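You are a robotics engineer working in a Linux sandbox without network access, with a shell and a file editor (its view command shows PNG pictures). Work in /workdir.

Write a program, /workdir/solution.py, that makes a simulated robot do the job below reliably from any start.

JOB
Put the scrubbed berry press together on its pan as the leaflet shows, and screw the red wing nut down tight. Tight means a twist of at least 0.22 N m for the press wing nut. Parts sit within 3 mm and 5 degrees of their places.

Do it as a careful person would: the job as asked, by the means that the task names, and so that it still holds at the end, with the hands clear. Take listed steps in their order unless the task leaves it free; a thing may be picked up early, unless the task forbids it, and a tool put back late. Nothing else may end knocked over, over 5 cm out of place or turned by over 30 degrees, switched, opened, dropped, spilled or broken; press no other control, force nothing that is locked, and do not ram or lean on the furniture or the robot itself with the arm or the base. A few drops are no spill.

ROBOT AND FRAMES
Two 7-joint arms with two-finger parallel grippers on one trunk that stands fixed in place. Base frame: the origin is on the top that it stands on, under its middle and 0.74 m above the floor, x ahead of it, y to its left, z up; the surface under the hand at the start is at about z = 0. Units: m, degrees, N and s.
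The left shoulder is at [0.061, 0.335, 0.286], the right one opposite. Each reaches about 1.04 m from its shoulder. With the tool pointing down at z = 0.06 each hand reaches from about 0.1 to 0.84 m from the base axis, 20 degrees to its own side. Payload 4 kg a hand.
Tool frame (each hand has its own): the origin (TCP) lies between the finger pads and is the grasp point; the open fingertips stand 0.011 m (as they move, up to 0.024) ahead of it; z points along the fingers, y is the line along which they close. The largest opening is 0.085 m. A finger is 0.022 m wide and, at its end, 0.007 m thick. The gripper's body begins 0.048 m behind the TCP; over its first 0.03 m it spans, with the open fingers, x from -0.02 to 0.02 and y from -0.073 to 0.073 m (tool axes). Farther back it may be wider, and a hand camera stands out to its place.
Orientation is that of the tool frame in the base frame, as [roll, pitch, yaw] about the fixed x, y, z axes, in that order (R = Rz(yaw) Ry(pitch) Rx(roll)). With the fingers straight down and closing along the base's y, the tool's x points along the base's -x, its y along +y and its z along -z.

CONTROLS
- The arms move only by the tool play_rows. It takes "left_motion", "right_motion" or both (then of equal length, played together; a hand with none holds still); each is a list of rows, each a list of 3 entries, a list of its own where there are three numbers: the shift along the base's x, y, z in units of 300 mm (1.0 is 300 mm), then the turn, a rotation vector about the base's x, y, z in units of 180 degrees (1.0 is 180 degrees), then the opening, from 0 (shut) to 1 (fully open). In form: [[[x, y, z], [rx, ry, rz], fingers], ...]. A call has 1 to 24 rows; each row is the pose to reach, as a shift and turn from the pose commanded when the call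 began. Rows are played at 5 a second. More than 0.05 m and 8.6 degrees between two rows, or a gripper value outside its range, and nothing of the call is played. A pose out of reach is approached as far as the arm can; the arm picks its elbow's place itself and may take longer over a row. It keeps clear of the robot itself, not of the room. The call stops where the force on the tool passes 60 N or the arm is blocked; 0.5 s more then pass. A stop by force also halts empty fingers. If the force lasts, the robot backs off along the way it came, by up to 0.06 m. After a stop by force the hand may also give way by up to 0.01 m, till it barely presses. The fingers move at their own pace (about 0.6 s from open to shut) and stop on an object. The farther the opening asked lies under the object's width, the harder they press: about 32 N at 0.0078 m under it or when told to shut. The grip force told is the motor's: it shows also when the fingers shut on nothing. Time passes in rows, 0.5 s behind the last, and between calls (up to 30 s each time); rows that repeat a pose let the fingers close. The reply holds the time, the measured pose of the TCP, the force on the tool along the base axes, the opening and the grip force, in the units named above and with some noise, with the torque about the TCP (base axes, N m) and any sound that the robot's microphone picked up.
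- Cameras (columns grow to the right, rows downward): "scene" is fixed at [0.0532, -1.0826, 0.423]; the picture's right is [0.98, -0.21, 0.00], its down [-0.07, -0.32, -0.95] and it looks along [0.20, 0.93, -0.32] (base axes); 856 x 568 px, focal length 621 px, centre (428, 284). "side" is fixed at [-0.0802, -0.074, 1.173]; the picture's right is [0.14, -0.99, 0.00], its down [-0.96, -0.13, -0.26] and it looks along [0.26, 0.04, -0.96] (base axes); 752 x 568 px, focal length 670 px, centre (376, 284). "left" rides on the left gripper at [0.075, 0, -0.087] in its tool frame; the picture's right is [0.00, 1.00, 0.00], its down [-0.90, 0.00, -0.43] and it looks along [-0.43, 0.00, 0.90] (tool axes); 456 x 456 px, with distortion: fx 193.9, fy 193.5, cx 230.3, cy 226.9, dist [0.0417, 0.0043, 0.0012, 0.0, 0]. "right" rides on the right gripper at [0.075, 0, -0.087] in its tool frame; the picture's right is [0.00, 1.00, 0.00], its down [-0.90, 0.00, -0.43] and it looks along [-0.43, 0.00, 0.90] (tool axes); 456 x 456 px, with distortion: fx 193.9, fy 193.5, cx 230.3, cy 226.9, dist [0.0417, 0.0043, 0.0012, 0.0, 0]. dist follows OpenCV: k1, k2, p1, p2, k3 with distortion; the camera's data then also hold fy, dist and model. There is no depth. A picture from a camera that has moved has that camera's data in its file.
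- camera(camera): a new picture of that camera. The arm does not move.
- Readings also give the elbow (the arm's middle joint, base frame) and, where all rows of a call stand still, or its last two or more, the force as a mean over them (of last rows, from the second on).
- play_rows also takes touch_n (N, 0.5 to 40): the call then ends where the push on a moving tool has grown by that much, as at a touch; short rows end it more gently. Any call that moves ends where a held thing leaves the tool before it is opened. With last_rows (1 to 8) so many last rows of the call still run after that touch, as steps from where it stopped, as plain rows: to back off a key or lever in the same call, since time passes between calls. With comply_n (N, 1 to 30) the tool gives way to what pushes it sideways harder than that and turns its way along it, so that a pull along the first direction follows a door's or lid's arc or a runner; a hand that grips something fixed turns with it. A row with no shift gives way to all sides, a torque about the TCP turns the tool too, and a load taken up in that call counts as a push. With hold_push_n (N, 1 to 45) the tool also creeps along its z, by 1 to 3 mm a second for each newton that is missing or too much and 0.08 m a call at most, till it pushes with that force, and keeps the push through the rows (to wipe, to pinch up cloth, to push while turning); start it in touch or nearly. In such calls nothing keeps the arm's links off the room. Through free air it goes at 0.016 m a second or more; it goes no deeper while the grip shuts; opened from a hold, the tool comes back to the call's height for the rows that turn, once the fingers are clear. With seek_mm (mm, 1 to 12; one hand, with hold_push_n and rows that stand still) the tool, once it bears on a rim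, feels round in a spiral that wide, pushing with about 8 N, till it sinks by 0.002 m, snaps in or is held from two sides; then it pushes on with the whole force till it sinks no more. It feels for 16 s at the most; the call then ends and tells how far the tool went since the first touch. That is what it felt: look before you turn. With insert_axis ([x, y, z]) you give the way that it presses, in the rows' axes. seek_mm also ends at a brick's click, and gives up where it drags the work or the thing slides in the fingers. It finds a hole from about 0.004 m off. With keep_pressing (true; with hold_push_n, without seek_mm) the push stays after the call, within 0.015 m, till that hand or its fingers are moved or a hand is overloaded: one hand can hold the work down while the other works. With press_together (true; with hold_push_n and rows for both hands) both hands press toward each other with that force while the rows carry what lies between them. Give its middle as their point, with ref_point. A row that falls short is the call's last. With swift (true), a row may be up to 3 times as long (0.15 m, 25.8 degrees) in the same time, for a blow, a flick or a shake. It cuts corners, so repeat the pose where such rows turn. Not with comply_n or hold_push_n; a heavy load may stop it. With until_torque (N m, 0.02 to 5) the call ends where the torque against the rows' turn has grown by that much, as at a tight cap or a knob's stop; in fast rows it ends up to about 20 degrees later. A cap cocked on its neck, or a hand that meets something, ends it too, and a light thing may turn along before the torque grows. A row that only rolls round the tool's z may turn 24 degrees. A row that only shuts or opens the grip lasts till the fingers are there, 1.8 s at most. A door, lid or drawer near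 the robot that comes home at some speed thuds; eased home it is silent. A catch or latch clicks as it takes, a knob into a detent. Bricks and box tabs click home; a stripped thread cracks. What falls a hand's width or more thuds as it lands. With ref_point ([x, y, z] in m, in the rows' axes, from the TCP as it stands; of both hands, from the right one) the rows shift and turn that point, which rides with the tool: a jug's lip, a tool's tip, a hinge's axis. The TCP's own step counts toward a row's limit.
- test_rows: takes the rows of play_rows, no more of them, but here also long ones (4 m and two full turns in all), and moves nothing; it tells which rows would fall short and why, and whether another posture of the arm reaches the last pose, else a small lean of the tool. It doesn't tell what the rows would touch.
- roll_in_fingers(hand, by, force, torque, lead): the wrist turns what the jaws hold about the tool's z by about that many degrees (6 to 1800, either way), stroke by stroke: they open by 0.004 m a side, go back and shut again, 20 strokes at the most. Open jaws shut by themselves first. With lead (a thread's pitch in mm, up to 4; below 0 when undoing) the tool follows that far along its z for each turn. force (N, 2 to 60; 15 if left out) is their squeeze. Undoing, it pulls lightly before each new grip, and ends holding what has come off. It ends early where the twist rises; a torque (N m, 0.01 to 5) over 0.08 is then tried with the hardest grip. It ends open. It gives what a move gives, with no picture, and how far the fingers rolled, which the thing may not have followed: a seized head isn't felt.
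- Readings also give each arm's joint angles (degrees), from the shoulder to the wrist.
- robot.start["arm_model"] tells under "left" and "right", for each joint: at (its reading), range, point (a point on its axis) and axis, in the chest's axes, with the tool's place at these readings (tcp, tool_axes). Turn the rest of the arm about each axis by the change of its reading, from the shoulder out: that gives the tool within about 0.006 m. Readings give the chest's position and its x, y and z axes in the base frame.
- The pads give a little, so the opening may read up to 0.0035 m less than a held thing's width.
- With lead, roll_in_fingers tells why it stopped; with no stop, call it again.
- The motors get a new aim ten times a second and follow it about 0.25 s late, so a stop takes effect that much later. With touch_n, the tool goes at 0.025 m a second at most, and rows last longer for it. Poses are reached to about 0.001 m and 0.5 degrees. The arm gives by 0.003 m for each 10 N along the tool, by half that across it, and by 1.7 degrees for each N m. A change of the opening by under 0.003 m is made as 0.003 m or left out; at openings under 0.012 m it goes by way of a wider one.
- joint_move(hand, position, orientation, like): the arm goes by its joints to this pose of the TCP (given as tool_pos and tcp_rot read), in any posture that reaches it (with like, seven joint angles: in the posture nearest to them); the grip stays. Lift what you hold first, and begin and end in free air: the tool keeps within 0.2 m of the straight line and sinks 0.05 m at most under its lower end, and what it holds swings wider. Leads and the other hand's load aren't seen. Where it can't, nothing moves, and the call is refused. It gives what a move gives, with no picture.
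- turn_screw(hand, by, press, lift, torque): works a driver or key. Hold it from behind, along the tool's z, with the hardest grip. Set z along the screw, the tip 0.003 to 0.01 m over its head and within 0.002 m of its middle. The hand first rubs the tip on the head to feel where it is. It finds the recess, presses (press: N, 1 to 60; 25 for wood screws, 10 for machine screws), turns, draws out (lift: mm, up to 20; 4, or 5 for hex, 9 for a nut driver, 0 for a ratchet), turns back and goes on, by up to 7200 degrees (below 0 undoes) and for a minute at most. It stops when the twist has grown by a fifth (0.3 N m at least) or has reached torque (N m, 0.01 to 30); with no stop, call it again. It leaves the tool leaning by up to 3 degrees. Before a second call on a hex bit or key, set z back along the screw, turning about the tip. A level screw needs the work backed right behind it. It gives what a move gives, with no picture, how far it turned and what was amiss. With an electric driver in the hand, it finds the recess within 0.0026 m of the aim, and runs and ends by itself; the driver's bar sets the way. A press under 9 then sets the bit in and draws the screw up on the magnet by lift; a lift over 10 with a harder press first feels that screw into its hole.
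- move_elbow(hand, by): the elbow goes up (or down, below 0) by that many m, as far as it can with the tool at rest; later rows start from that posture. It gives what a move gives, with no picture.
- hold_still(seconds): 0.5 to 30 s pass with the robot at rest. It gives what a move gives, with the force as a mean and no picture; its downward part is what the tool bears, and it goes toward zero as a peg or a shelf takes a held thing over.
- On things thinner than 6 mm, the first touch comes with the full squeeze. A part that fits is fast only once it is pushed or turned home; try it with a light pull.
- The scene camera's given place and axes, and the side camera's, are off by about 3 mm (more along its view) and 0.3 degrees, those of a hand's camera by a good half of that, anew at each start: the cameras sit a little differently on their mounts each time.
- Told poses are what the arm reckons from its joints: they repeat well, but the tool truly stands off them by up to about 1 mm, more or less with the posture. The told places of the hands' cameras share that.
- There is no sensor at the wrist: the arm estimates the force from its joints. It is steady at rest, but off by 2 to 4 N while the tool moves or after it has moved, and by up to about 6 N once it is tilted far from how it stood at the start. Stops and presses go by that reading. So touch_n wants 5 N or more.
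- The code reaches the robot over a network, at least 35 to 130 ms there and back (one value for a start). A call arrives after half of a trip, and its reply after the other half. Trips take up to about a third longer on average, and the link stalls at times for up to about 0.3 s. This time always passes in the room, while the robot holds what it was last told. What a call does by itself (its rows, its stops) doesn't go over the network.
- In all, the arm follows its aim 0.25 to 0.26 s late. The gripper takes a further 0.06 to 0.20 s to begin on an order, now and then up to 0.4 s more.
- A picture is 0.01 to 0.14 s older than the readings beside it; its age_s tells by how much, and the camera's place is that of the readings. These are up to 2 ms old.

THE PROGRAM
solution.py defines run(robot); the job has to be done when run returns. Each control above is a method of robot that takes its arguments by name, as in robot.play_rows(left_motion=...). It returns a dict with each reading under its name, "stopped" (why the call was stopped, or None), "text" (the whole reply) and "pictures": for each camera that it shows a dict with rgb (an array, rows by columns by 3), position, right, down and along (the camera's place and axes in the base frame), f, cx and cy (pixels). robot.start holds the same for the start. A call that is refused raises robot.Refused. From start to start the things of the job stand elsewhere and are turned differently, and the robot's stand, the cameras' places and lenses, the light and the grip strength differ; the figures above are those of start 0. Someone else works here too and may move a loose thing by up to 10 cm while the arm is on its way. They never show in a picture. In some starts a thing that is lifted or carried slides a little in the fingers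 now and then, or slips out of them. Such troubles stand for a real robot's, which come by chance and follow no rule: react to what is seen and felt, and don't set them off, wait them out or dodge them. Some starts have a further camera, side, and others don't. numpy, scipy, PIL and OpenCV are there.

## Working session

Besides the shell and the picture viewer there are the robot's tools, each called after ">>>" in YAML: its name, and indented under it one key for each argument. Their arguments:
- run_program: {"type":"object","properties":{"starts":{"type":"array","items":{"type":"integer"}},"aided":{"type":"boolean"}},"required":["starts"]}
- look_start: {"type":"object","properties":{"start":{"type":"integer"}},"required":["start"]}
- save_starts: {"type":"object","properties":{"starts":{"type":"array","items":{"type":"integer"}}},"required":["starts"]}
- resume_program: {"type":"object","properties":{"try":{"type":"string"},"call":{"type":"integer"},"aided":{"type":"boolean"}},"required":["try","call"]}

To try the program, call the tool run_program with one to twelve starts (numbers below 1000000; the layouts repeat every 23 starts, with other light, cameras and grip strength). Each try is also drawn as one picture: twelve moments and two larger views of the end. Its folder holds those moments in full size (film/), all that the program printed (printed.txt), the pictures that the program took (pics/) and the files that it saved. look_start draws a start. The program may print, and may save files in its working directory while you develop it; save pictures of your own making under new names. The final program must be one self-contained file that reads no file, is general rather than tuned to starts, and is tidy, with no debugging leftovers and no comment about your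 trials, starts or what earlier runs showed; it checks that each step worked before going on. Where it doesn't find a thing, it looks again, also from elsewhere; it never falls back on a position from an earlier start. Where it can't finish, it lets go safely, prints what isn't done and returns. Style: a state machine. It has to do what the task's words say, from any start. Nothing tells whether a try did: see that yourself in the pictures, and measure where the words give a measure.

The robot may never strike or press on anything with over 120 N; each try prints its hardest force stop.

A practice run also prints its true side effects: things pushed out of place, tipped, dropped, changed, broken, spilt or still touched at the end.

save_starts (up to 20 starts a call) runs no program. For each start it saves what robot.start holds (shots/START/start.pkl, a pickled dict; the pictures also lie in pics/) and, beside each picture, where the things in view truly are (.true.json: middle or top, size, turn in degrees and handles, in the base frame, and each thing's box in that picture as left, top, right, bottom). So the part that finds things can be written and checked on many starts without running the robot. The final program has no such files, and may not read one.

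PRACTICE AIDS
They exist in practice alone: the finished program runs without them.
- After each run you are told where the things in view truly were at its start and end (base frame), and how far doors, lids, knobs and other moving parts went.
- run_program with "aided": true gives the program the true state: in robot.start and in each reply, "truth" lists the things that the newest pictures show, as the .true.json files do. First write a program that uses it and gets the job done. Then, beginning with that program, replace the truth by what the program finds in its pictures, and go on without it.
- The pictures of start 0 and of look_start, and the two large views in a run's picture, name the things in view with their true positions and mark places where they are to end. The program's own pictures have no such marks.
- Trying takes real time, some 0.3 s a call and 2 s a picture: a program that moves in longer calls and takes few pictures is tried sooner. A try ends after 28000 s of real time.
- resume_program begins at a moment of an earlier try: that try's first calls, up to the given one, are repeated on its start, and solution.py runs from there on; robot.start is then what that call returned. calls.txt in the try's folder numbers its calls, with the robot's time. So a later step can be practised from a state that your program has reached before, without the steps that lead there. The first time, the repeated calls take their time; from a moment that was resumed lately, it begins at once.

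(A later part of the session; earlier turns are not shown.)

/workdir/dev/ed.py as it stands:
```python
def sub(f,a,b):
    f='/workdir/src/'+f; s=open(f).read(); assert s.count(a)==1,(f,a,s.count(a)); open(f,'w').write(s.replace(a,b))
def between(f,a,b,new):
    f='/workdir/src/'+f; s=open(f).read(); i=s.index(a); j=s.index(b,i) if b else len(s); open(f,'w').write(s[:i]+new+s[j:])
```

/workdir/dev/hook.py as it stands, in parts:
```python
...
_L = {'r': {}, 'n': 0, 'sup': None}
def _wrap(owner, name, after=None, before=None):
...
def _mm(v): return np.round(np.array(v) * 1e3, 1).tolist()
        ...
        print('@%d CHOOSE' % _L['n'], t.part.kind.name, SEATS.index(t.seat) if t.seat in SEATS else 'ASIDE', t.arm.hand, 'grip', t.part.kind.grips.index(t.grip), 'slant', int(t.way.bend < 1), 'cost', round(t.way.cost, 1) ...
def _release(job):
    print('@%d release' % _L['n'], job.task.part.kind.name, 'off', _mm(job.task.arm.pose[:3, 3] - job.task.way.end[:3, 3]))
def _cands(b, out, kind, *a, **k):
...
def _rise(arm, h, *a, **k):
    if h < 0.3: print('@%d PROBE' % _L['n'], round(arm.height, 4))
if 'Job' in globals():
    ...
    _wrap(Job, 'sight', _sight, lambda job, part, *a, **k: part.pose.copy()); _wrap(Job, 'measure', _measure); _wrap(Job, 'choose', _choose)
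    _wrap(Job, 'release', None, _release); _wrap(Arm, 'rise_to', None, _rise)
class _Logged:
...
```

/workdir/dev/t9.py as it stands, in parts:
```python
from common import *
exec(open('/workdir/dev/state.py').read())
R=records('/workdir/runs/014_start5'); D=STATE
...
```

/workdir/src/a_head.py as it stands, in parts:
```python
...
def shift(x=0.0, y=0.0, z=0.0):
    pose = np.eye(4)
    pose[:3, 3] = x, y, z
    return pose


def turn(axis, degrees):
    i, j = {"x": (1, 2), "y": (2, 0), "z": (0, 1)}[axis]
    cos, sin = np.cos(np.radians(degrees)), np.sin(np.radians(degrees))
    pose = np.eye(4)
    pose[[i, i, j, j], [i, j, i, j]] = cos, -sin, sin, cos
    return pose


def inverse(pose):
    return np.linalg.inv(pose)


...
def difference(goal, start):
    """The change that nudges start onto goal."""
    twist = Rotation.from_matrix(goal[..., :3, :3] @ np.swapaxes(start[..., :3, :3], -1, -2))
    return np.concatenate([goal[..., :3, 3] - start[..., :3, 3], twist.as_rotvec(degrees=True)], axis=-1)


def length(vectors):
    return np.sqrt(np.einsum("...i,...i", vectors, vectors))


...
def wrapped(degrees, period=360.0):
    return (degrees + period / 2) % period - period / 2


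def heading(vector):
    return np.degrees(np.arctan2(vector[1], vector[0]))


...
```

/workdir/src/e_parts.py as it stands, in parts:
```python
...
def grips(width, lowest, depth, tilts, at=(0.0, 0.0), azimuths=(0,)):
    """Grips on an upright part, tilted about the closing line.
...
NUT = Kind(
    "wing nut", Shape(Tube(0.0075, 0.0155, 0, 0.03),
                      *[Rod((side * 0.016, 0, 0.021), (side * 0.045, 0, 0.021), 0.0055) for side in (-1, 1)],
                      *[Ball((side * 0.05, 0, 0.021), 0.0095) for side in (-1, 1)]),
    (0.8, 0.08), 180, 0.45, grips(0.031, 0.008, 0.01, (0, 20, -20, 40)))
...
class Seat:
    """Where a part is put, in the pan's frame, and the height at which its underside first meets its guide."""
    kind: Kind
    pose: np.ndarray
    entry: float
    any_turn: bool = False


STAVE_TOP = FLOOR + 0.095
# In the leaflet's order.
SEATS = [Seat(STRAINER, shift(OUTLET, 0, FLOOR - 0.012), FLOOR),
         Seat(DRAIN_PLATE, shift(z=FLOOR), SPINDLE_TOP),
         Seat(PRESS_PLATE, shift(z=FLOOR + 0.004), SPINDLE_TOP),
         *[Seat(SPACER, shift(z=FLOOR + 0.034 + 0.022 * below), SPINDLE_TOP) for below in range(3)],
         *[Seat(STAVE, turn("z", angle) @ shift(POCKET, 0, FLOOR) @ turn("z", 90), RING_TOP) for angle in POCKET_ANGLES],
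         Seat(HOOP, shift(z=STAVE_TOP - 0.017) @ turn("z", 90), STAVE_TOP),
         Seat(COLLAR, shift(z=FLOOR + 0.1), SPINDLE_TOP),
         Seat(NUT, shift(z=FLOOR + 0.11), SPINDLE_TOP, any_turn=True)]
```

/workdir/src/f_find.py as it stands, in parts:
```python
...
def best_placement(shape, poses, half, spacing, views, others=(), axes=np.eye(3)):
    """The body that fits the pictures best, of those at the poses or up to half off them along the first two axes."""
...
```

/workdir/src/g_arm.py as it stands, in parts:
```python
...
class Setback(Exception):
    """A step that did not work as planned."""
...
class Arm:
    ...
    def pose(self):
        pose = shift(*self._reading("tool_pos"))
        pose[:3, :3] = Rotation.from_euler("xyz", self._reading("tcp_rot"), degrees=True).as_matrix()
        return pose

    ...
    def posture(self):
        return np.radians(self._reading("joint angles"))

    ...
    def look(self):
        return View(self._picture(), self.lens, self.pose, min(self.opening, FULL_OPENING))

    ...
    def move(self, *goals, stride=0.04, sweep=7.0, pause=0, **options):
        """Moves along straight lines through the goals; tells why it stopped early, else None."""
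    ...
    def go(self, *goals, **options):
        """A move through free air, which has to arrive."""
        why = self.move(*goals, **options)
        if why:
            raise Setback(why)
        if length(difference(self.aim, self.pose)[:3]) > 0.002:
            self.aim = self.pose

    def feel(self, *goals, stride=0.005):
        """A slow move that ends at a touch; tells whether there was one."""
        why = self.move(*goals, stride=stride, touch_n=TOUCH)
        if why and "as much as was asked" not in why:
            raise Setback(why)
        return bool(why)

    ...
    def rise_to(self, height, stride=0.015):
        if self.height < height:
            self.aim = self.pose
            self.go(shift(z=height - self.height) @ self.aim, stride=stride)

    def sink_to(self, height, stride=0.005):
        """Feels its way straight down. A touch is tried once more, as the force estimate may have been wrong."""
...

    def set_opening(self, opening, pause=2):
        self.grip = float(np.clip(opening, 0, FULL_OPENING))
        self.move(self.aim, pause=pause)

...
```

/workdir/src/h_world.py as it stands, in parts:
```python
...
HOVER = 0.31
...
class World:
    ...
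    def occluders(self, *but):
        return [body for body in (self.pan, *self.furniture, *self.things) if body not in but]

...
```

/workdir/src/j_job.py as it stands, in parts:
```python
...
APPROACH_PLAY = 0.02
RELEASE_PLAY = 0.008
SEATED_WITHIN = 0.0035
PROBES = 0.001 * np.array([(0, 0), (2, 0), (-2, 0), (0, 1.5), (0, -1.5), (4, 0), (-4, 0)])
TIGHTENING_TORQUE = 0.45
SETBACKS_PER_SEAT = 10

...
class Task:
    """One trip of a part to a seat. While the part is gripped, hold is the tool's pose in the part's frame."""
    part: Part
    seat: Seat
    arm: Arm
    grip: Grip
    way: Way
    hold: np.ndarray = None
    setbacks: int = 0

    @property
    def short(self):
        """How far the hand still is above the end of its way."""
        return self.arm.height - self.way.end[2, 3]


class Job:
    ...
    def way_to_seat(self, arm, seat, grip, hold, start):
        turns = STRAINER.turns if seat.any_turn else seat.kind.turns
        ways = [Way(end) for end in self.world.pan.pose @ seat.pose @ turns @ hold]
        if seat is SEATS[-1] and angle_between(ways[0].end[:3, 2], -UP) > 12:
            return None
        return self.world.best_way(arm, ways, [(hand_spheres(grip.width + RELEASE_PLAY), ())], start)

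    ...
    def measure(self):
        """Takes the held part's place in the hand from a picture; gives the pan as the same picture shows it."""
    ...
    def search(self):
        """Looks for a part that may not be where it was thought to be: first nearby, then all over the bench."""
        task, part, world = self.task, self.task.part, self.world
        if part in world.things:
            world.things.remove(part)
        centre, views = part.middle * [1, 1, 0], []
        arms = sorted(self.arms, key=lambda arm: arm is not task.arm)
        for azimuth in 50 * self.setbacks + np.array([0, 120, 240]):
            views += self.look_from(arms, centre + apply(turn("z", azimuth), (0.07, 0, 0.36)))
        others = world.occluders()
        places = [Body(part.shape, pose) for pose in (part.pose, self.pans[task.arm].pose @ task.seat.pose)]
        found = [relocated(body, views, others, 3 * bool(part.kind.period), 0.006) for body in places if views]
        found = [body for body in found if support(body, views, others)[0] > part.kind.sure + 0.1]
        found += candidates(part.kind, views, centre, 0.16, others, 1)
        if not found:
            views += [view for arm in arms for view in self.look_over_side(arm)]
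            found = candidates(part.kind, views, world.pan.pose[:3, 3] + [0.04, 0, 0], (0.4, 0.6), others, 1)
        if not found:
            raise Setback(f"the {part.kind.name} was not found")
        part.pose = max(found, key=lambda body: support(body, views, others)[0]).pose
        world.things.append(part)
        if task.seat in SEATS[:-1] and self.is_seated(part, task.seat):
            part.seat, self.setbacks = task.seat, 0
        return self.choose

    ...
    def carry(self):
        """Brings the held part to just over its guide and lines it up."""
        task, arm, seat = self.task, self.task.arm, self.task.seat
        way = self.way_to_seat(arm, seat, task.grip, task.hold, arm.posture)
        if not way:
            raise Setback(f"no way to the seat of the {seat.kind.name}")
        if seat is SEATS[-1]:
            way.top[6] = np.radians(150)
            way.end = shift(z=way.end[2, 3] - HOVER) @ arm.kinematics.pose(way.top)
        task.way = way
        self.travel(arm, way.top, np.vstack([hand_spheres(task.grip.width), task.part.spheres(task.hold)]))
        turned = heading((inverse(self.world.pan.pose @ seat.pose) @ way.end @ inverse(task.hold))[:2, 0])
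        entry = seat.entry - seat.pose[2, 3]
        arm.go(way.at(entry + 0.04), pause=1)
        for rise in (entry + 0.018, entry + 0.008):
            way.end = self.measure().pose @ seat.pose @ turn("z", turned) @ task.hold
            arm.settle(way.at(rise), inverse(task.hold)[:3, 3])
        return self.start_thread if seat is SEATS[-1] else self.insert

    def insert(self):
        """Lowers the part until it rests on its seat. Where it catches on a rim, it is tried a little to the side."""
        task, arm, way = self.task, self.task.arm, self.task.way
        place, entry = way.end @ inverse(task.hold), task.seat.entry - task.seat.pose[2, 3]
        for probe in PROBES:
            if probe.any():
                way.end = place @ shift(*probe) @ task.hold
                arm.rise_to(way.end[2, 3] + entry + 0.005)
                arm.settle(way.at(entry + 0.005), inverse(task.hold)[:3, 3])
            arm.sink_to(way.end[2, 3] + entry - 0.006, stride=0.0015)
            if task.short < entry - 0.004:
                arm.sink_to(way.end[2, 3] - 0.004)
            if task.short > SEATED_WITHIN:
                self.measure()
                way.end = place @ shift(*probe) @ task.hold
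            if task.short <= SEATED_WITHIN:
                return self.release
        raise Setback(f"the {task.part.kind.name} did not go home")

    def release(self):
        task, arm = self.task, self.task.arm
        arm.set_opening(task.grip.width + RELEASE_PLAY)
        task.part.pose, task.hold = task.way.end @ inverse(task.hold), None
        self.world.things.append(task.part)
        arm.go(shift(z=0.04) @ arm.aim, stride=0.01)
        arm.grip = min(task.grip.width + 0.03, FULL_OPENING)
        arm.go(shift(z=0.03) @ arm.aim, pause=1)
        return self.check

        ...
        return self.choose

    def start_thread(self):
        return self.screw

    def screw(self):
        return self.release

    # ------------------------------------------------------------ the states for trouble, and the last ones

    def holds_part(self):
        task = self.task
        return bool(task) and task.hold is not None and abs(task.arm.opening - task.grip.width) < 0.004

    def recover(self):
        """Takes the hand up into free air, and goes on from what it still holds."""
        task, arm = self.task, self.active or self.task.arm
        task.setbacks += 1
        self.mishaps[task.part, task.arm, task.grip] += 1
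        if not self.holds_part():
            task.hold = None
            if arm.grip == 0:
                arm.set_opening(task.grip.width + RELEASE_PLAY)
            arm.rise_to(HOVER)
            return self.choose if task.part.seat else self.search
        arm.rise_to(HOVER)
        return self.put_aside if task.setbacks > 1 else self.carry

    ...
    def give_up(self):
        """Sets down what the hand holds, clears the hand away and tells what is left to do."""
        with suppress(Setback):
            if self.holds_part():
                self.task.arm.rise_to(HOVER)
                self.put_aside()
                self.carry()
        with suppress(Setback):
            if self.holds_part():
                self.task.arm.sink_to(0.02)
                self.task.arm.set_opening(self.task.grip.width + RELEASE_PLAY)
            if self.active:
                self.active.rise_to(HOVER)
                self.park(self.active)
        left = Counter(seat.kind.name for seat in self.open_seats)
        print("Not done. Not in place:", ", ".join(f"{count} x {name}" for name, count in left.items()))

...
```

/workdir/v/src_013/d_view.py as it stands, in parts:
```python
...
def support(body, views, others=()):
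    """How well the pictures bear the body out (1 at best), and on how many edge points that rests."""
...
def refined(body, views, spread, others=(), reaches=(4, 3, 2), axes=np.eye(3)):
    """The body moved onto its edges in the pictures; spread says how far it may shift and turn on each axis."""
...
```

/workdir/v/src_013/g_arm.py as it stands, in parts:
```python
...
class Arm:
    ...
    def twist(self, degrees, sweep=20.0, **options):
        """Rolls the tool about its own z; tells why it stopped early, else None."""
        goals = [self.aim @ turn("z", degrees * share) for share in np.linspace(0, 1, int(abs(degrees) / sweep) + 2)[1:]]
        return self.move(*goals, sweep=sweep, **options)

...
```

```bash
cd /workdir; grep -n "axes" src/f_find.py src/j_job.py src/d_view.py | head -20; cat > /tmp/e.py <<'E'
import sys; sys.path.insert(0,'/workdir/dev')
from ed import *
sub('e_parts.py','''    """Where a part is put, in the pan's frame, and the height at which its underside first meets its guide."""
    kind: Kind
    pose: np.ndarray
    entry: float
    any_turn: bool = False
''','''    """Where a part is put, in the pan's frame, and the height at which its underside first meets its guide.

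    thread is the last stretch of its way, over which it has to be screwed.
    """
    kind: Kind
    pose: np.ndarray
    entry: float
    any_turn: bool = False
    thread: float = 0.0
''')
sub('e_parts.py','SPINDLE_TOP, any_turn=True)]','SPINDLE_TOP, any_turn=True, thread=0.011)]')
sub('g_arm.py','''    def set_opening(self''','''    def twist(self, axis, degrees, sweep, **options):
        """Rolls the tool about the z axis of the pose axis; tells whether the torque stopped it."""
        self.aim = self.pose
        goals = [axis @ turn("z", angle) @ inverse(axis) @ self.aim for angle in np.linspace(0, degrees, 4)[1:]]
        why = self.move(*goals, sweep=sweep, **options)
        self.aim = self.pose
        if why and "the torque grew" not in why:
            raise Setback(why)
        return bool(why)

    def set_opening(self''')
sub('j_job.py','''TIGHTENING_TORQUE = 0.45
''','''SNUG_TORQUE = 0.2
TIGHT_TORQUE = 0.45
MOST_STROKES = 25
''')
sub('j_job.py','''    """One trip of a part to a seat. While the part is gripped, hold is the tool's pose in the part's frame."""''',
'''    """One trip of a part to a seat. While the part is carried, hold is the tool's pose in the part's frame.

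    For the nut, strokes counts the turns of the wrist, and torque is what the last of them ran up against.
    """''')
sub('j_job.py','''    setbacks: int = 0

''','''    setbacks: int = 0
    strokes: int = 0
    torque: float = 0.0

''')
sub('j_job.py','if seat is SEATS[-1] and angle_between','if seat.thread and angle_between')
sub('j_job.py','''        if seat is SEATS[-1]:
            way.top[6] = np.radians(150)
            way.end = shift(z=way.end[2, 3] - HOVER) @ arm.kinematics.pose(way.top)
''','')
sub('j_job.py','return self.start_thread if seat is SEATS[-1] else self.insert','return self.insert')
sub('j_job.py','''            if task.short > SEATED_WITHIN:
                self.measure()
                way.end = place @ shift(*probe) @ task.hold
            if task.short <= SEATED_WITHIN:
                return self.release
''','''            if task.short > task.seat.thread + SEATED_WITHIN:
                self.measure()
                way.end = place @ shift(*probe) @ task.hold
            if task.short <= task.seat.thread + SEATED_WITHIN:
                task.part.pose, task.hold = way.end @ inverse(task.hold), None
                self.world.things.append(task.part)
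                return self.screw if task.seat.thread else self.release
''')
sub('j_job.py','''        task.part.pose, task.hold = task.way.end @ inverse(task.hold), None
        self.world.things.append(task.part)
        arm.go(shift(z=0.04)''','''        arm.go(shift(z=0.04)''')
between('j_job.py','    def start_thread(self):','    # ------------------------------------------------------------ the states for trouble','''    # ------------------------------------------------------------ the states that screw the nut down

    def screw(self):
        """Turns the nut by its hub for as far as the wrist can roll, or till it runs snug."""
        task, arm = self.task, self.task.arm
        task.strokes, task.torque = task.strokes + 1, 0.0
        if task.strokes > MOST_STROKES:
            raise Setback("the wing nut does not go down")
        stroke = max(np.degrees(arm.posture[6]) + 140, 0)
        if arm.twist(task.part.pose, -stroke, 4, hold_push_n=4, until_torque=SNUG_TORQUE):
            task.torque = SNUG_TORQUE
        return self.inspect_nut

    def tighten(self):
        """The hub would slip between the pads, so the fingers stay just clear of it and drive the wings."""
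        task = self.task
        task.torque = 0.0
        if task.arm.twist(task.part.pose, -70, 1, until_torque=TIGHT_TORQUE):
            task.torque = TIGHT_TORQUE
        return self.inspect_nut

    def inspect_nut(self):
        """Lifts the hand off the nut and looks how that stands. A torque counts only once the nut is down."""
        task, arm, nut = self.task, self.task.arm, self.task.part
        arm.set_opening(task.grip.width + APPROACH_PLAY)
        arm.rise_to(task.way.end[2, 3] + 0.042)
        views, others, bottom = [arm.look()], self.world.occluders(nut), task.seat.pose[2, 3]
        poses = [shift(*nut.pose[:2, 3], bottom + 0.006) @ turn("z", angle) for angle in range(0, NUT.period, 5)]
        found = best_placement(nut.shape, poses, (0, 0.008), 0.002, views, others, turn("x", 90)[:3, :3])
        found = refined(found, views, (0, 0, 0.003, 0, 0, 3), others)
        if support(found, views, others)[0] < NUT.sure:
            arm.twist(nut.pose, -30 * np.sign(arm.posture[6]), 7)
            raise Setback("the wing nut is not seen on the spindle")
        nut.pose = found.pose
        if nut.pose[2, 3] > bottom + SEATED_WITHIN:
            task.torque = 0.0
        if task.torque < TIGHT_TORQUE:
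            return self.regrip
        nut.seat = task.seat
        arm.rise_to(HOVER)
        return self.choose

    def regrip(self):
        """Rolls the wrist back and brings the fingers about the nut's hub again."""
        task, arm, nut = self.task, self.task.arm, self.task.part
        back = 70 - np.degrees(arm.posture[6])
        back += wrapped(heading(nut.pose[:2, 0]) - heading(arm.pose[:2, 0]) - back, NUT.period)
        arm.twist(nut.pose, back, 7)
        goal = min(nut.pose @ NUT.turns @ NUT.grips[0].pose, key=lambda pose: length(difference(pose, arm.pose)[3:]))
        if arm.feel(shift(z=0.025) @ goal, goal):
            raise Setback("the hand met something on its way to the wing nut")
        arm.set_opening(task.grip.width + 0.004 if task.torque else 0)
        return self.tighten if task.torque else self.screw

''')
sub('j_job.py','''        task.setbacks += 1
        self.mishaps''','''        if task.strokes:
            return self.inspect_nut
        task.setbacks += 1
        self.mishaps''')
sub('j_job.py','''                self.task.arm.sink_to(0.02)
                self.task.arm.set_opening(self.task.grip.width + RELEASE_PLAY)
            if self.active:
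''','''                self.task.arm.sink_to(0.02)
            if self.active:
                self.active.set_opening(self.active.opening + RELEASE_PLAY)
''')
sub('j_job.py','if task.seat in SEATS[:-1] and self.is_seated','if task.seat in SEATS and not task.seat.thread and self.is_seated')
s=open('/workdir/dev/hook.py').read()
s=s.replace('''def _release(job):
''','''def _nut(b, out, job):
    t = job.task
    print('@%d nut' % _L['n'], t.strokes, 'torque', t.torque, 'z', _mm(t.part.pose[2, 3] - t.seat.pose[2, 3]), 'lag', round(wrapped(heading(t.part.pose[:2, 0]) - heading(t.arm.pose[:2, 0]), 180)), np.round(_L['sup'], 2).tolist(), 'q7', round(np.degrees(t.arm.posture[6])))
def _release(job):
''').replace("    _wrap(Job, 'release', None, _release);","    _wrap(Job, 'inspect_nut', _nut); _wrap(Job, 'release', None, _release);").replace("if h < 0.3: print","if h < 0.3 and _tb.extract_stack()[-3].name == 'insert': print")
open('/workdir/dev/hook.py','w').write(s)
E
python3 /tmp/e.py; ./build.sh dev
```

```text
src/f_find.py:11:def best_placement(shape, poses, half, spacing, views, others=(), axes=np.eye(3)):
src/f_find.py:12:    """The body that fits the pictures best, of those at the poses or up to half off them along the first two axes."""
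src/f_find.py:13:    offsets = grid((0, 0), half, spacing).reshape(-1, 1, 3) @ axes.T
src/d_view.py:33:    axes = np.column_stack([picture["right"], picture["down"], picture["along"]])
src/d_view.py:34:    pose[:3, :3], pose[:3, 3] = Rotation.from_matrix(axes).as_matrix(), picture["position"]
src/d_view.py:223:def refined(body, views, spread, others=(), reaches=(4, 3, 2), axes=np.eye(3)):
src/d_view.py:233:            return nudged(start, (change.reshape(2, 3) @ axes.T).ravel()) @ shift(*-body.shape.middle)
1754 solution.py
```

>>> run_program:
  starts: [0,1,2,5,6,7,8,12,13,14]
  aided: true

```text
start 0: the program ran to its end; ended at 2632 s after 1599 calls; force stops 0; side effects: none; picture: runs/016_start0/film.png
truly, at the start (base frame, m): outlet strainer middle [0.116, -0.115, 0.018], turned -11.0 degrees; drain plate middle [0.23, -0.389, 0.01], turned -20.0 degrees; wooden press plate middle [0.192, -0.564, 0.015], turned 39.0 degrees; spacer block middle [0.468, -0.235, 0.011], turned -9.0 degrees; spacer block middle [0.437, -0.318, 0.011], turned -116.0 degrees; spacer block middle [0.349, -0.556, 0.011], turned -2.0 degrees; thrust collar middle [0.143, -0.203, 0.005], turned 23.0 degrees; oak stave middle [0.197, 0.141, 0.054], turned -98.0 degrees; oak stave middle [0.243, 0.135, 0.054], turned -98.0 degrees; oak stave middle [0.288, 0.128, 0.054], turned -98.0 degrees; oak stave middle [0.334, 0.122, 0.054], turned -98.0 degrees; oak stave middle [0.188, 0.076, 0.054], turned -98.0 degrees; oak stave middle [0.234, 0.069, 0.054], turned -98.0 degrees; oak stave middle [0.279, 0.063, 0.054], turned -98.0 degrees; oak stave middle [0.325, 0.057, 0.054], turned -98.0 degrees; basket hoop middle [0.286, 0.307, 0.022], turned -79.0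 degrees
truly, at the end (base frame, m): outlet strainer middle [0.225, -0.126, 0.061], turned 139.0 degrees; drain plate middle [0.315, -0.126, 0.065], turned -26.0 degrees; wooden press plate middle [0.316, -0.126, 0.074], turned 5.0 degrees; spacer block middle [0.315, -0.125, 0.122], turned -44.0 degrees; spacer block middle [0.315, -0.125, 0.1], turned -147.0 degrees; spacer block middle [0.314, -0.125, 0.144], turned 88.0 degrees; thrust collar middle [0.143, -0.203, 0.005], turned 23.0 degrees; oak stave middle [0.422, 0.039, 0.005], turned -135.0 degrees; oak stave middle [0.422, 0.117, 0.005], turned -135.0 degrees; oak stave middle [0.5, 0.44, 0.048], turned -75.0 degrees; oak stave middle [0.575, 0.288, 0.005], turned 89.0 degrees; oak stave middle [0.26, -0.4, 0.048], turned 90.0 degrees; oak stave middle [0.259, 0.023, 0.024], turned -179.0 degrees; oak stave middle [0.259, -0.125, 0.103], turned -90.0 degrees; oak stave middle [0.275, -0.164, 0.103], turned -45.0 degrees; basket hoop middle [0.286, 0.307, 0.022], turned -79.0 degrees

start 1: the program ran to its end; ended at 1239 s after 666 calls; force stops 0; side effects: none; picture: runs/016_start1/film.png
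truly, at the start (base frame, m): outlet strainer middle [0.199, -0.27, 0.018], turned 151.0 degrees; drain plate middle [0.257, -0.413, 0.01], turned -34.0 degrees; wooden press plate middle [0.227, -0.573, 0.015], turned -120.0 degrees; spacer block middle [0.497, -0.352, 0.011], turned 105.0 degrees; spacer block middle [0.441, -0.19, 0.011], turned -91.0 degrees; spacer block middle [0.332, -0.292, 0.011], turned 60.0 degrees; thrust collar middle [0.581, -0.35, 0.005], turned -69.0 degrees; oak stave middle [0.124, 0.108, 0.054], turned -91.0 degrees; oak stave middle [0.17, 0.107, 0.054], turned -91.0 degrees; oak stave middle [0.216, 0.107, 0.054], turned -91.0 degrees; oak stave middle [0.262, 0.106, 0.054], turned -91.0 degrees; oak stave middle [0.123, 0.042, 0.054], turned -91.0 degrees; oak stave middle [0.169, 0.041, 0.054], turned -91.0 degrees; oak stave middle [0.215, 0.041, 0.054], turned -91.0 degrees; oak stave middle [0.261, 0.04, 0.054], turned -91.0 degrees; basket hoop middle [0.367, 0.343, 0.022], turned -69.0 degrees
truly, at the end (base frame, m): outlet strainer middle [0.224, -0.125, 0.061], turned -59.0 degrees; drain plate middle [0.314, -0.125, 0.065], turned -44.0 degrees; wooden press plate middle [0.315, -0.125, 0.074], turned 0.0 degrees; spacer block middle [0.315, -0.125, 0.1], turned 164.0 degrees; spacer block middle [0.315, -0.125, 0.144], turned -61.0 degrees; spacer block middle [0.314, -0.125, 0.122], turned 90.0 degrees; thrust collar middle [0.315, -0.125, 0.16], turned -22.0 degrees; oak stave middle [0.371, -0.125, 0.103], turned -90.0 degrees; oak stave middle [0.354, -0.085, 0.103], turned -45.0 degrees; oak stave middle [0.355, -0.165, 0.103], turned -135.0 degrees; oak stave middle [0.315, -0.069, 0.103], turned -180.0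 degrees; oak stave middle [0.276, -0.086, 0.103], turned -135.0 degrees; oak stave middle [0.275, -0.165, 0.103], turned 135.0 degrees; oak stave middle [0.315, -0.181, 0.103], turned 180.0 degrees; oak stave middle [0.259, -0.125, 0.103], turned 90.0 degrees; basket hoop middle [0.315, -0.126, 0.155], turned 90.0 degrees

start 2: the program ran to its end; ended at 895 s after 547 calls; force stops 0; side effects: none; picture: runs/016_start2/film.png
truly, at the start (base frame, m): outlet strainer middle [0.128, 0.281, 0.018], turned 106.0 degrees; drain plate middle [0.203, -0.095, 0.01], turned -122.0 degrees; wooden press plate middle [0.3, -0.234, 0.015], turned -75.0 degrees; spacer block middle [0.142, 0.027, 0.011], turned -55.0 degrees; spacer block middle [0.321, -0.111, 0.011], turned -97.0 degrees; spacer block middle [0.337, 0.007, 0.011], turned -22.0 degrees; thrust collar middle [0.13, -0.217, 0.005], turned 25.0 degrees; oak stave middle [0.312, 0.389, 0.054], turned -89.0 degrees; oak stave middle [0.358, 0.389, 0.054], turned -89.0 degrees; oak stave middle [0.403, 0.39, 0.054], turned -89.0 degrees; oak stave middle [0.449, 0.391, 0.054], turned -89.0 degrees; oak stave middle [0.312, 0.323, 0.054], turned -89.0 degrees; oak stave middle [0.358, 0.323, 0.054], turned -89.0 degrees; oak stave middle [0.404, 0.324, 0.054], turned -89.0 degrees; oak stave middle [0.45, 0.325, 0.054], turned -89.0 degrees; basket hoop middle [0.345, 0.598, 0.022], turned 132.0 degrees
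truly, at the end (base frame, m): outlet strainer middle [0.224, 0.175, 0.061], turned -44.0 degrees; drain plate middle [0.315, 0.176, 0.065], turned -166.0 degrees; wooden press plate middle [0.315, 0.176, 0.074], turned -60.0 degrees; spacer block middle [0.314, 0.175, 0.122], turned -85.0 degrees; spacer block middle [0.314, 0.176, 0.144], turned -97.0 degrees; spacer block middle [0.315, 0.176, 0.1], turned -36.0 degrees; thrust collar middle [0.316, 0.175, 0.16], turned 28.0 degrees; oak stave middle [0.276, 0.215, 0.103], turned -135.0 degrees; oak stave middle [0.316, 0.23, 0.103], turned 180.0 degrees; oak stave middle [0.355, 0.214, 0.103], turned 135.0 degrees; oak stave middle [0.355, 0.136, 0.103], turned -135.0 degrees; oak stave middle [0.315, 0.119, 0.103], turned -180.0 degrees; oak stave middle [0.259, 0.175, 0.103], turned -90.0 degrees; oak stave middle [0.276, 0.135, 0.103], turned -45.0 degrees; oak stave middle [0.372, 0.175, 0.103], turned -90.0 degrees; basket hoop middle [0.316, 0.175, 0.155], turned 90.0 degrees

start 5: the program ran to its end; ended at 1200 s after 652 calls; force stops 0; side effects: none; picture: runs/016_start5/film.png
truly, at the start (base frame, m): outlet strainer middle [0.477, 0.059, 0.018], turned 63.0 degrees; drain plate middle [0.06, -0.195, 0.01], turned 84.0 degrees; wooden press plate middle [0.369, -0.35, 0.015], turned 43.0 degrees; spacer block middle [0.333, -0.186, 0.011], turned -112.0 degrees; spacer block middle [0.189, 0.001, 0.011], turned -167.0 degrees; spacer block middle [0.229, -0.1, 0.011], turned -179.0 degrees; thrust collar middle [0.418, -0.112, 0.005], turned 163.0 degrees; oak stave middle [0.334, 0.313, 0.054], turned -92.0 degrees; oak stave middle [0.38, 0.312, 0.054], turned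 -92.0 degrees; oak stave middle [0.426, 0.31, 0.054], turned -92.0 degrees; oak stave middle [0.472, 0.309, 0.054], turned -92.0 degrees; oak stave middle [0.332, 0.247, 0.054], turned -92.0 degrees; oak stave middle [0.378, 0.246, 0.054], turned -92.0 degrees; oak stave middle [0.424, 0.244, 0.054], turned -92.0 degrees; oak stave middle [0.47, 0.243, 0.054], turned -92.0 degrees; basket hoop middle [0.207, 0.549, 0.022], turned 119.0 degrees
truly, at the end (base frame, m): outlet strainer middle [0.225, 0.075, 0.061], turned -132.0 degrees; drain plate middle [0.314, 0.075, 0.065], turned -7.0 degrees; wooden press plate middle [0.315, 0.075, 0.074], turned 88.0 degrees; spacer block middle [0.315, 0.075, 0.1], turned -98.0 degrees; spacer block middle [0.314, 0.075, 0.144], turned -152.0 degrees; spacer block middle [0.315, 0.075, 0.122], turned 166.0 degrees; thrust collar middle [0.315, 0.075, 0.16], turned 177.0 degrees; oak stave middle [0.276, 0.114, 0.103], turned -135.0 degrees; oak stave middle [0.355, 0.114, 0.103], turned -45.0 degrees; oak stave middle [0.354, 0.036, 0.103], turned -135.0 degrees; oak stave middle [0.315, 0.019, 0.103], turned 180.0 degrees; oak stave middle [0.315, 0.131, 0.103], turned -180.0 degrees; oak stave middle [0.371, 0.075, 0.103], turned -90.0 degrees; oak stave middle [0.276, 0.035, 0.103], turned 135.0 degrees; oak stave middle [0.259, 0.075, 0.103], turned -90.0 degrees; basket hoop middle [0.314, 0.075, 0.155], turned 90.0 degrees

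start 6: the program ran to its end; ended at 1230 s after 646 calls; force stops 0; side effects: none; picture: runs/016_start6/film.png
truly, at the start (base frame, m): outlet strainer middle [0.043, -0.17, 0.018], turned 40.0 degrees; drain plate middle [0.276, -0.125, 0.01], turned -162.0 degrees; wooden press plate middle [0.224, -0.327, 0.015], turned 99.0 degrees; spacer block middle [0.07, 0.077, 0.011], turned -79.0 degrees; spacer block middle [0.333, -0.341, 0.011], turned 44.0 degrees; spacer block middle [0.441, -0.108, 0.011], turned -7.0 degrees; thrust collar middle [0.411, -0.269, 0.005], turned 8.0 degrees; oak stave middle [0.17, 0.283, 0.054], turned -84.0 degrees; oak stave middle [0.216, 0.288, 0.054], turned -84.0 degrees; oak stave middle [0.262, 0.293, 0.054], turned -84.0 degrees; oak stave middle [0.308, 0.298, 0.054], turned -84.0 degrees; oak stave middle [0.178, 0.217, 0.054], turned -84.0 degrees; oak stave middle [0.223, 0.222, 0.054], turned -84.0 degrees; oak stave middle [0.269, 0.227, 0.054], turned -84.0 degrees; oak stave middle [0.315, 0.232, 0.054], turned -84.0 degrees; basket hoop middle [0.334, 0.444, 0.022], turned 57.0 degrees
truly, at the end (base frame, m): outlet strainer middle [0.225, 0.075, 0.061], turned -141.0 degrees; drain plate middle [0.315, 0.075, 0.065], turned -132.0 degrees; wooden press plate middle [0.315, 0.075, 0.074], turned 99.0 degrees; spacer block middle [0.315, 0.074, 0.144], turned -125.0 degrees; spacer block middle [0.315, 0.074, 0.1], turned 29.0 degrees; spacer block middle [0.315, 0.075, 0.122], turned 7.0 degrees; thrust collar middle [0.315, 0.075, 0.16], turned 67.0 degrees; oak stave middle [0.275, 0.114, 0.103], turned -135.0 degrees; oak stave middle [0.315, 0.131, 0.103], turned 180.0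 degrees; oak stave middle [0.355, 0.114, 0.103], turned -45.0 degrees; oak stave middle [0.371, 0.074, 0.103], turned -90.0 degrees; oak stave middle [0.354, 0.035, 0.103], turned -135.0 degrees; oak stave middle [0.259, 0.075, 0.103], turned -90.0 degrees; oak stave middle [0.275, 0.035, 0.103], turned -45.0 degrees; oak stave middle [0.315, 0.018, 0.103], turned 180.0 degrees; basket hoop middle [0.315, 0.074, 0.155], turned -90.0 degrees

start 7: the program ran to its end; ended at 456 s after 259 calls; force stops 0; side effects: none; picture: runs/016_start7/film.png
truly, at the start (base frame, m): outlet strainer middle [0.279, -0.235, 0.018], turned 163.0 degrees; drain plate middle [0.139, -0.195, 0.01], turned -56.0 degrees; wooden press plate middle [0.141, -0.473, 0.015], turned 91.0 degrees; spacer block middle [0.154, 0.072, 0.011], turned -96.0 degrees; spacer block middle [0.443, -0.183, 0.011], turned -56.0 degrees; spacer block middle [0.464, -0.361, 0.011], turned -25.0 degrees; thrust collar middle [0.252, -0.313, 0.005], turned -139.0 degrees; oak stave middle [0.295, 0.123, 0.054], turned -83.0 degrees; oak stave middle [0.341, 0.129, 0.054], turned -83.0 degrees; oak stave middle [0.387, 0.134, 0.054], turned -83.0 degrees; oak stave middle [0.432, 0.14, 0.054], turned -83.0 degrees; oak stave middle [0.303, 0.058, 0.054], turned -83.0 degrees; oak stave middle [0.349, 0.063, 0.054], turned -83.0 degrees; oak stave middle [0.395, 0.069, 0.054], turned -83.0 degrees; oak stave middle [0.44, 0.074, 0.054], turned -83.0 degrees; basket hoop middle [0.327, 0.388, 0.022], turned 71.0 degrees
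truly, at the end (base frame, m): outlet strainer middle [0.225, -0.075, 0.061], turned -62.0 degrees; drain plate middle [0.315, -0.075, 0.065], turned -37.0 degrees; wooden press plate middle [0.315, -0.075, 0.074], turned 76.0 degrees; spacer block middle [0.315, -0.075, 0.1], turned -66.0 degrees; spacer block middle [0.383, -0.172, 0.011], turned -53.0 degrees; spacer block middle [0.314, -0.075, 0.122], turned 19.0 degrees; thrust collar middle [0.252, -0.313, 0.005], turned -139.0 degrees; oak stave middle [0.295, 0.123, 0.054], turned -83.0 degrees; oak stave middle [0.341, 0.129, 0.054], turned -83.0 degrees; oak stave middle [0.387, 0.134, 0.054], turned -83.0 degrees; oak stave middle [0.432, 0.14, 0.054], turned -83.0 degrees; oak stave middle [0.303, 0.058, 0.054], turned -83.0 degrees; oak stave middle [0.349, 0.063, 0.054], turned -83.0 degrees; oak stave middle [0.395, 0.069, 0.054], turned -83.0 degrees; oak stave middle [0.44, 0.074, 0.054], turned -83.0 degrees; basket hoop middle [0.327, 0.388, 0.022], turned 71.0 degrees

start 8: the program ran to its end; ended at 927 s after 535 calls; force stops 0; side effects: none; picture: runs/016_start8/film.png
truly, at the start (base frame, m): outlet strainer middle [0.201, -0.152, 0.018], turned 162.0 degrees; drain plate middle [0.162, -0.048, 0.01], turned 39.0 degrees; wooden press plate middle [0.352, -0.438, 0.015], turned 174.0 degrees; spacer block middle [0.47, -0.109, 0.011], turned 51.0 degrees; spacer block middle [0.521, -0.234, 0.011], turned 150.0 degrees; spacer block middle [0.428, 0.069, 0.011], turned 55.0 degrees; thrust collar middle [0.409, -0.286, 0.005], turned 8.0 degrees; oak stave middle [0.135, 0.254, 0.054], turned -89.0 degrees; oak stave middle [0.181, 0.255, 0.054], turned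 -89.0 degrees; oak stave middle [0.227, 0.256, 0.054], turned -89.0 degrees; oak stave middle [0.273, 0.257, 0.054], turned -89.0 degrees; oak stave middle [0.136, 0.188, 0.054], turned -89.0 degrees; oak stave middle [0.182, 0.189, 0.054], turned -89.0 degrees; oak stave middle [0.228, 0.19, 0.054], turned -89.0 degrees; oak stave middle [0.274, 0.191, 0.054], turned -89.0 degrees; basket hoop middle [0.434, 0.348, 0.022], turned -116.0 degrees
truly, at the end (base frame, m): outlet strainer middle [0.224, -0.025, 0.061], turned -63.0 degrees; drain plate middle [0.316, -0.024, 0.065], turned -115.0 degrees; wooden press plate middle [0.316, -0.024, 0.074], turned 76.0 degrees; spacer block middle [0.315, -0.025, 0.144], turned 96.0 degrees; spacer block middle [0.315, -0.026, 0.122], turned -165.0 degrees; spacer block middle [0.315, -0.025, 0.1], turned 25.0 degrees; thrust collar middle [0.315, -0.025, 0.16], turned -3.0 degrees; oak stave middle [0.315, 0.031, 0.103], turned 180.0 degrees; oak stave middle [0.355, 0.015, 0.103], turned -45.0 degrees; oak stave middle [0.371, -0.025, 0.103], turned -90.0 degrees; oak stave middle [0.315, -0.081, 0.103], turned -180.0 degrees; oak stave middle [0.275, 0.014, 0.103], turned -135.0 degrees; oak stave middle [0.355, -0.065, 0.103], turned -135.0 degrees; oak stave middle [0.275, -0.065, 0.103], turned 135.0 degrees; oak stave middle [0.259, -0.025, 0.103], turned -90.0 degrees; basket hoop middle [0.315, -0.025, 0.155], turned -90.0 degrees

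start 12: the program ran to its end; ended at 1298 s after 678 calls; force stops 0; side effects: none; picture: runs/016_start12/film.png
truly, at the start (base frame, m): outlet strainer middle [0.17, -0.156, 0.018], turned -106.0 degrees; drain plate middle [0.341, -0.305, 0.01], turned 123.0 degrees; wooden press plate middle [0.245, -0.466, 0.015], turned 77.0 degrees; spacer block middle [0.441, -0.115, 0.011], turned 179.0 degrees; spacer block middle [0.1, -0.043, 0.011], turned 57.0 degrees; spacer block middle [0.219, -0.307, 0.011], turned -22.0 degrees; thrust collar middle [0.521, -0.474, 0.005], turned 132.0 degrees; oak stave middle [0.263, 0.222, 0.054], turned -117.0 degrees; oak stave middle [0.304, 0.201, 0.054], turned -117.0 degrees; oak stave middle [0.345, 0.18, 0.054], turned -117.0 degrees; oak stave middle [0.386, 0.16, 0.054], turned -117.0 degrees; oak stave middle [0.233, 0.163, 0.054], turned -117.0 degrees; oak stave middle [0.274, 0.142, 0.054], turned -117.0 degrees; oak stave middle [0.315, 0.121, 0.054], turned -117.0 degrees; oak stave middle [0.356, 0.101, 0.054], turned -117.0 degrees; basket hoop middle [0.271, 0.424, 0.022], turned 56.0 degrees
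truly, at the end (base frame, m): outlet strainer middle [0.224, -0.025, 0.061], turned 44.0 degrees; drain plate middle [0.315, -0.025, 0.065], turned 115.0 degrees; wooden press plate middle [0.315, -0.025, 0.074], turned 47.0 degrees; spacer block middle [0.315, -0.025, 0.122], turned -160.0 degrees; spacer block middle [0.316, -0.025, 0.144], turned 27.0 degrees; spacer block middle [0.314, -0.025, 0.1], turned -23.0 degrees; thrust collar middle [0.314, -0.025, 0.16], turned -151.0 degrees; oak stave middle [0.355, 0.014, 0.103], turned 135.0 degrees; oak stave middle [0.371, -0.025, 0.103], turned -90.0 degrees; oak stave middle [0.275, 0.014, 0.103], turned -135.0 degrees; oak stave middle [0.315, 0.031, 0.103], turned 180.0 degrees; oak stave middle [0.355, -0.065, 0.103], turned -135.0 degrees; oak stave middle [0.315, -0.081, 0.103], turned -180.0 degrees; oak stave middle [0.275, -0.064, 0.103], turned -45.0 degrees; oak stave middle [0.259, -0.025, 0.103], turned -90.0 degrees; basket hoop middle [0.316, -0.026, 0.155], turned -90.0 degrees

start 13: the program ran to its end; ended at 1030 s after 612 calls; force stops 0; side effects: none; picture: runs/016_start13/film.png
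truly, at the start (base frame, m): outlet strainer middle [0.306, -0.182, 0.018], turned 107.0 degrees; drain plate middle [0.112, -0.042, 0.01], turned 174.0 degrees; wooden press plate middle [0.45, -0.373, 0.015], turned 157.0 degrees; spacer block middle [0.444, -0.016, 0.011], turned -30.0 degrees; spacer block middle [0.365, -0.251, 0.011], turned 69.0 degrees; spacer block middle [0.535, -0.183, 0.011], turned -177.0 degrees; thrust collar middle [0.459, -0.172, 0.005], turned -4.0 degrees; oak stave middle [0.222, 0.337, 0.054], turned -99.0 degrees; oak stave middle [0.267, 0.33, 0.054], turned -99.0 degrees; oak stave middle [0.312, 0.322, 0.054], turned -99.0 degrees; oak stave middle [0.358, 0.315, 0.054], turned -99.0 degrees; oak stave middle [0.211, 0.272, 0.054], turned -99.0 degrees; oak stave middle [0.257, 0.265, 0.054], turned -99.0 degrees; oak stave middle [0.302, 0.257, 0.054], turned -99.0 degrees; oak stave middle [0.347, 0.25, 0.054], turned -99.0 degrees; basket hoop middle [0.254, 0.488, 0.022], turned -21.0 degrees
truly, at the end (base frame, m): outlet strainer middle [0.225, 0.076, 0.061], turned -73.0 degrees; drain plate middle [0.315, 0.074, 0.065], turned 154.0 degrees; wooden press plate middle [0.315, 0.075, 0.074], turned -140.0 degrees; spacer block middle [0.315, 0.075, 0.144], turned 0.0 degrees; spacer block middle [0.315, 0.075, 0.122], turned 85.0 degrees; spacer block middle [0.315, 0.075, 0.1], turned -133.0 degrees; thrust collar middle [0.316, 0.075, 0.16], turned 41.0 degrees; oak stave middle [0.316, 0.131, 0.103], turned 180.0 degrees; oak stave middle [0.355, 0.114, 0.103], turned -45.0 degrees; oak stave middle [0.315, 0.019, 0.103], turned 0.0 degrees; oak stave middle [0.371, 0.075, 0.103], turned -90.0 degrees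; oak stave middle [0.259, 0.075, 0.103], turned -90.0 degrees; oak stave middle [0.276, 0.114, 0.103], turned -135.0 degrees; oak stave middle [0.355, 0.035, 0.103], turned -135.0 degrees; oak stave middle [0.275, 0.035, 0.103], turned -45.0 degrees; basket hoop middle [0.315, 0.075, 0.155], turned -90.0 degrees

start 14: the program ran to its end; ended at 1194 s after 658 calls; force stops 0; side effects: none; picture: runs/016_start14/film.png
truly, at the start (base frame, m): outlet strainer middle [0.395, -0.217, 0.018], turned 74.0 degrees; drain plate middle [0.188, -0.225, 0.01], turned 135.0 degrees; wooden press plate middle [0.27, -0.452, 0.015], turned 104.0 degrees; spacer block middle [0.414, -0.289, 0.011], turned 3.0 degrees; spacer block middle [0.572, -0.279, 0.011], turned 18.0 degrees; spacer block middle [0.124, -0.078, 0.011], turned -95.0 degrees; thrust collar middle [0.374, -0.478, 0.005], turned 164.0 degrees; oak stave middle [0.106, 0.237, 0.054], turned -88.0 degrees; oak stave middle [0.152, 0.239, 0.054], turned -88.0 degrees; oak stave middle [0.198, 0.241, 0.054], turned -88.0 degrees; oak stave middle [0.244, 0.242, 0.054], turned -88.0 degrees; oak stave middle [0.109, 0.171, 0.054], turned -88.0 degrees; oak stave middle [0.155, 0.173, 0.054], turned -88.0 degrees; oak stave middle [0.201, 0.175, 0.054], turned -88.0 degrees; oak stave middle [0.247, 0.177, 0.054], turned -88.0 degrees; basket hoop middle [0.388, 0.412, 0.022], turned -146.0 degrees
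truly, at the end (base frame, m): outlet strainer middle [0.175, -0.025, 0.061], turned -32.0 degrees; drain plate middle [0.264, -0.025, 0.065], turned 106.0 degrees; wooden press plate middle [0.265, -0.026, 0.074], turned 149.0 degrees; spacer block middle [0.264, -0.025, 0.122], turned 47.0 degrees; spacer block middle [0.264, -0.025, 0.1], turned 77.0 degrees; spacer block middle [0.265, -0.026, 0.144], turned -110.0 degrees; thrust collar middle [0.266, -0.025, 0.16], turned -121.0 degrees; oak stave middle [0.225, 0.015, 0.103], turned 45.0 degrees; oak stave middle [0.305, 0.015, 0.103], turned -45.0 degrees; oak stave middle [0.305, -0.064, 0.103], turned -135.0 degrees; oak stave middle [0.321, -0.025, 0.103], turned -90.0 degrees; oak stave middle [0.265, 0.031, 0.103], turned 180.0 degrees; oak stave middle [0.225, -0.065, 0.103], turned -45.0 degrees; oak stave middle [0.265, -0.081, 0.103], turned 180.0 degrees; oak stave middle [0.209, -0.025, 0.103], turned -90.0 degrees; basket hoop middle [0.266, -0.026, 0.155], turned 90.0 degrees
```

```bash
cd /workdir; for s in 0 1 2 5 6 7 8 12 13 14; do echo "== $s"; grep -v -E '^$|^   #|^      pan|^@' runs/016_start$s/printed.txt | cut -c1-170 | uniq -c | head -14; grep -c PROBE runs/016_start$s/printed.txt; done
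```

```text
== 0
      1 Setback in grasp: stopped in row 5 (left hand): the held thing left the tool; the commanded pose is now the measured one
      1 Setback in grasp: stopped in row 5 (right hand): the held thing left the tool; the commanded pose is now the measured one
      1 Setback in grasp: stopped in row 5 (left hand): the held thing left the tool; the commanded pose is now the measured one
      1 Setback in insert: the stave did not go home
      2 Setback in approach: the stave is not where it was
      1 Setback in carry: stopped in row 4 (left hand): the held thing left the tool; the commanded pose is now the measured one
      1 Setback in carry: stopped in row 3 (right hand): the held thing left the tool; the commanded pose is now the measured one
      1 Setback in approach: the stave is not where it was
      1 Setback in grasp: the stave is not between the fingers
      1 Setback in approach: the stave is not where it was
      1 Not done. Not in place: 6 x stave, 1 x hoop, 1 x collar, 1 x wing nut
      1 cpu 216.496801926
7
== 1
      1 Setback in grasp: stopped in row 4 (right hand): the held thing left the tool; the commanded pose is now the measured one
      1 Setback in grasp: stopped in row 5 (right hand): the held thing left the tool; the commanded pose is now the measured one
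      1 The press is put together and its wing nut is tight.
      1 cpu 71.787928782
0
== 2
      1 Setback in screw: left hand out of reach, approached as far as the arm can: row 9 (row 9: joint 6, 7 at its end (1 is at the shoulder); short by 0.0 m and 1.0 degrees)
      1 Setback in inspect_nut: left hand out of reach, approached as far as the arm can: row 1 (row 1: joint 6, 7 at its end (1 is at the shoulder); short by 0.01 m and 0.0 degr
      2 Setback in inspect_nut: left hand out of reach, approached as far as the arm can: row 2 (row 2: joint 6, 7 at its end (1 is at the shoulder); short by 0.012 m and 0.0 deg
      1 Setback in regrip: left hand out of reach, approached as far as the arm can: row 1 (row 1: joint 6, 7 at its end (1 is at the shoulder); short by 0.002 m and 7.0 degrees)
      4 Setback in regrip: left hand out of reach, approached as far as the arm can: row 1 (row 1: joint 6, 7 at its end (1 is at the shoulder); short by 0.001 m and 6.0 degrees)
      1 Setback in regrip: left hand out of reach, approached as far as the arm can: row 1 (row 1: joint 6, 7 at its end (1 is at the shoulder); short by 0.002 m and 6.0 degrees)
      1 Not done. Not in place: 1 x wing nut
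      1 cpu 67.902122497
0
== 5
      1 The press is put together and its wing nut is tight.
      1 cpu 69.382121998
0
== 6
      1 The press is put together and its wing nut is tight.
      1 cpu 72.44060728
0
== 7
      1 Setback in approach: the spacer is not where it was
      9 Setback in choose: no grip on the spacer
      1 Not done. Not in place: 1 x spacer, 8 x stave, 1 x hoop, 1 x collar, 1 x wing nut
      1 cpu 48.333410088
0
== 8
     10 Setback in choose: no grip on the wing nut
      1 Not done. Not in place: 1 x wing nut
      1 cpu 65.269788529
2
== 12
      1 Setback in approach: the spacer is not where it was
      1 The press is put together and its wing nut is tight.
      1 cpu 73.213418466
0
== 13
      1 Setback in grasp: stopped in row 4 (right hand): the held thing left the tool; the commanded pose is now the measured one
      1 Setback in approach: the press plate is not where it was
      1 Setback in grasp: stopped in row 5 (right hand): the held thing left the tool; the commanded pose is now the measured one
      1 Setback in screw: left hand out of reach, approached as far as the arm can: row 24 (row 24: joint 6, 7 at its end (1 is at the shoulder); short by 0.0 m and 4.0 degrees)
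      1 Setback in inspect_nut: left hand out of reach, approached as far as the arm can: row 1 (row 1: joint 6, 7 at its end (1 is at the shoulder); short by 0.011 m and 1.0 deg
      2 Setback in inspect_nut: left hand out of reach, approached as far as the arm can: row 2 (row 2: joint 6, 7 at its end (1 is at the shoulder); short by 0.012 m and 0.0 deg
      1 Setback in regrip: left hand out of reach, approached as far as the arm can: row 1 (row 1: joint 6, 7 at its end (1 is at the shoulder); short by 0.002 m and 7.0 degrees)
      3 Setback in regrip: left hand out of reach, approached as far as the arm can: row 1 (row 1: joint 6, 7 at its end (1 is at the shoulder); short by 0.001 m and 6.0 degrees)
      2 Setback in regrip: left hand out of reach, approached as far as the arm can: row 1 (row 1: joint 6, 7 at its end (1 is at the shoulder); short by 0.002 m and 6.0 degrees)
      1 Not done. Not in place: 1 x wing nut
      1 cpu 76.469390249
0
== 14
      3 Setback in check: the hoop is not seen in its place
     10 Setback in choose: no grip on the wing nut
      1 Not done. Not in place: 1 x wing nut
      1 cpu 121.992307453
0
```

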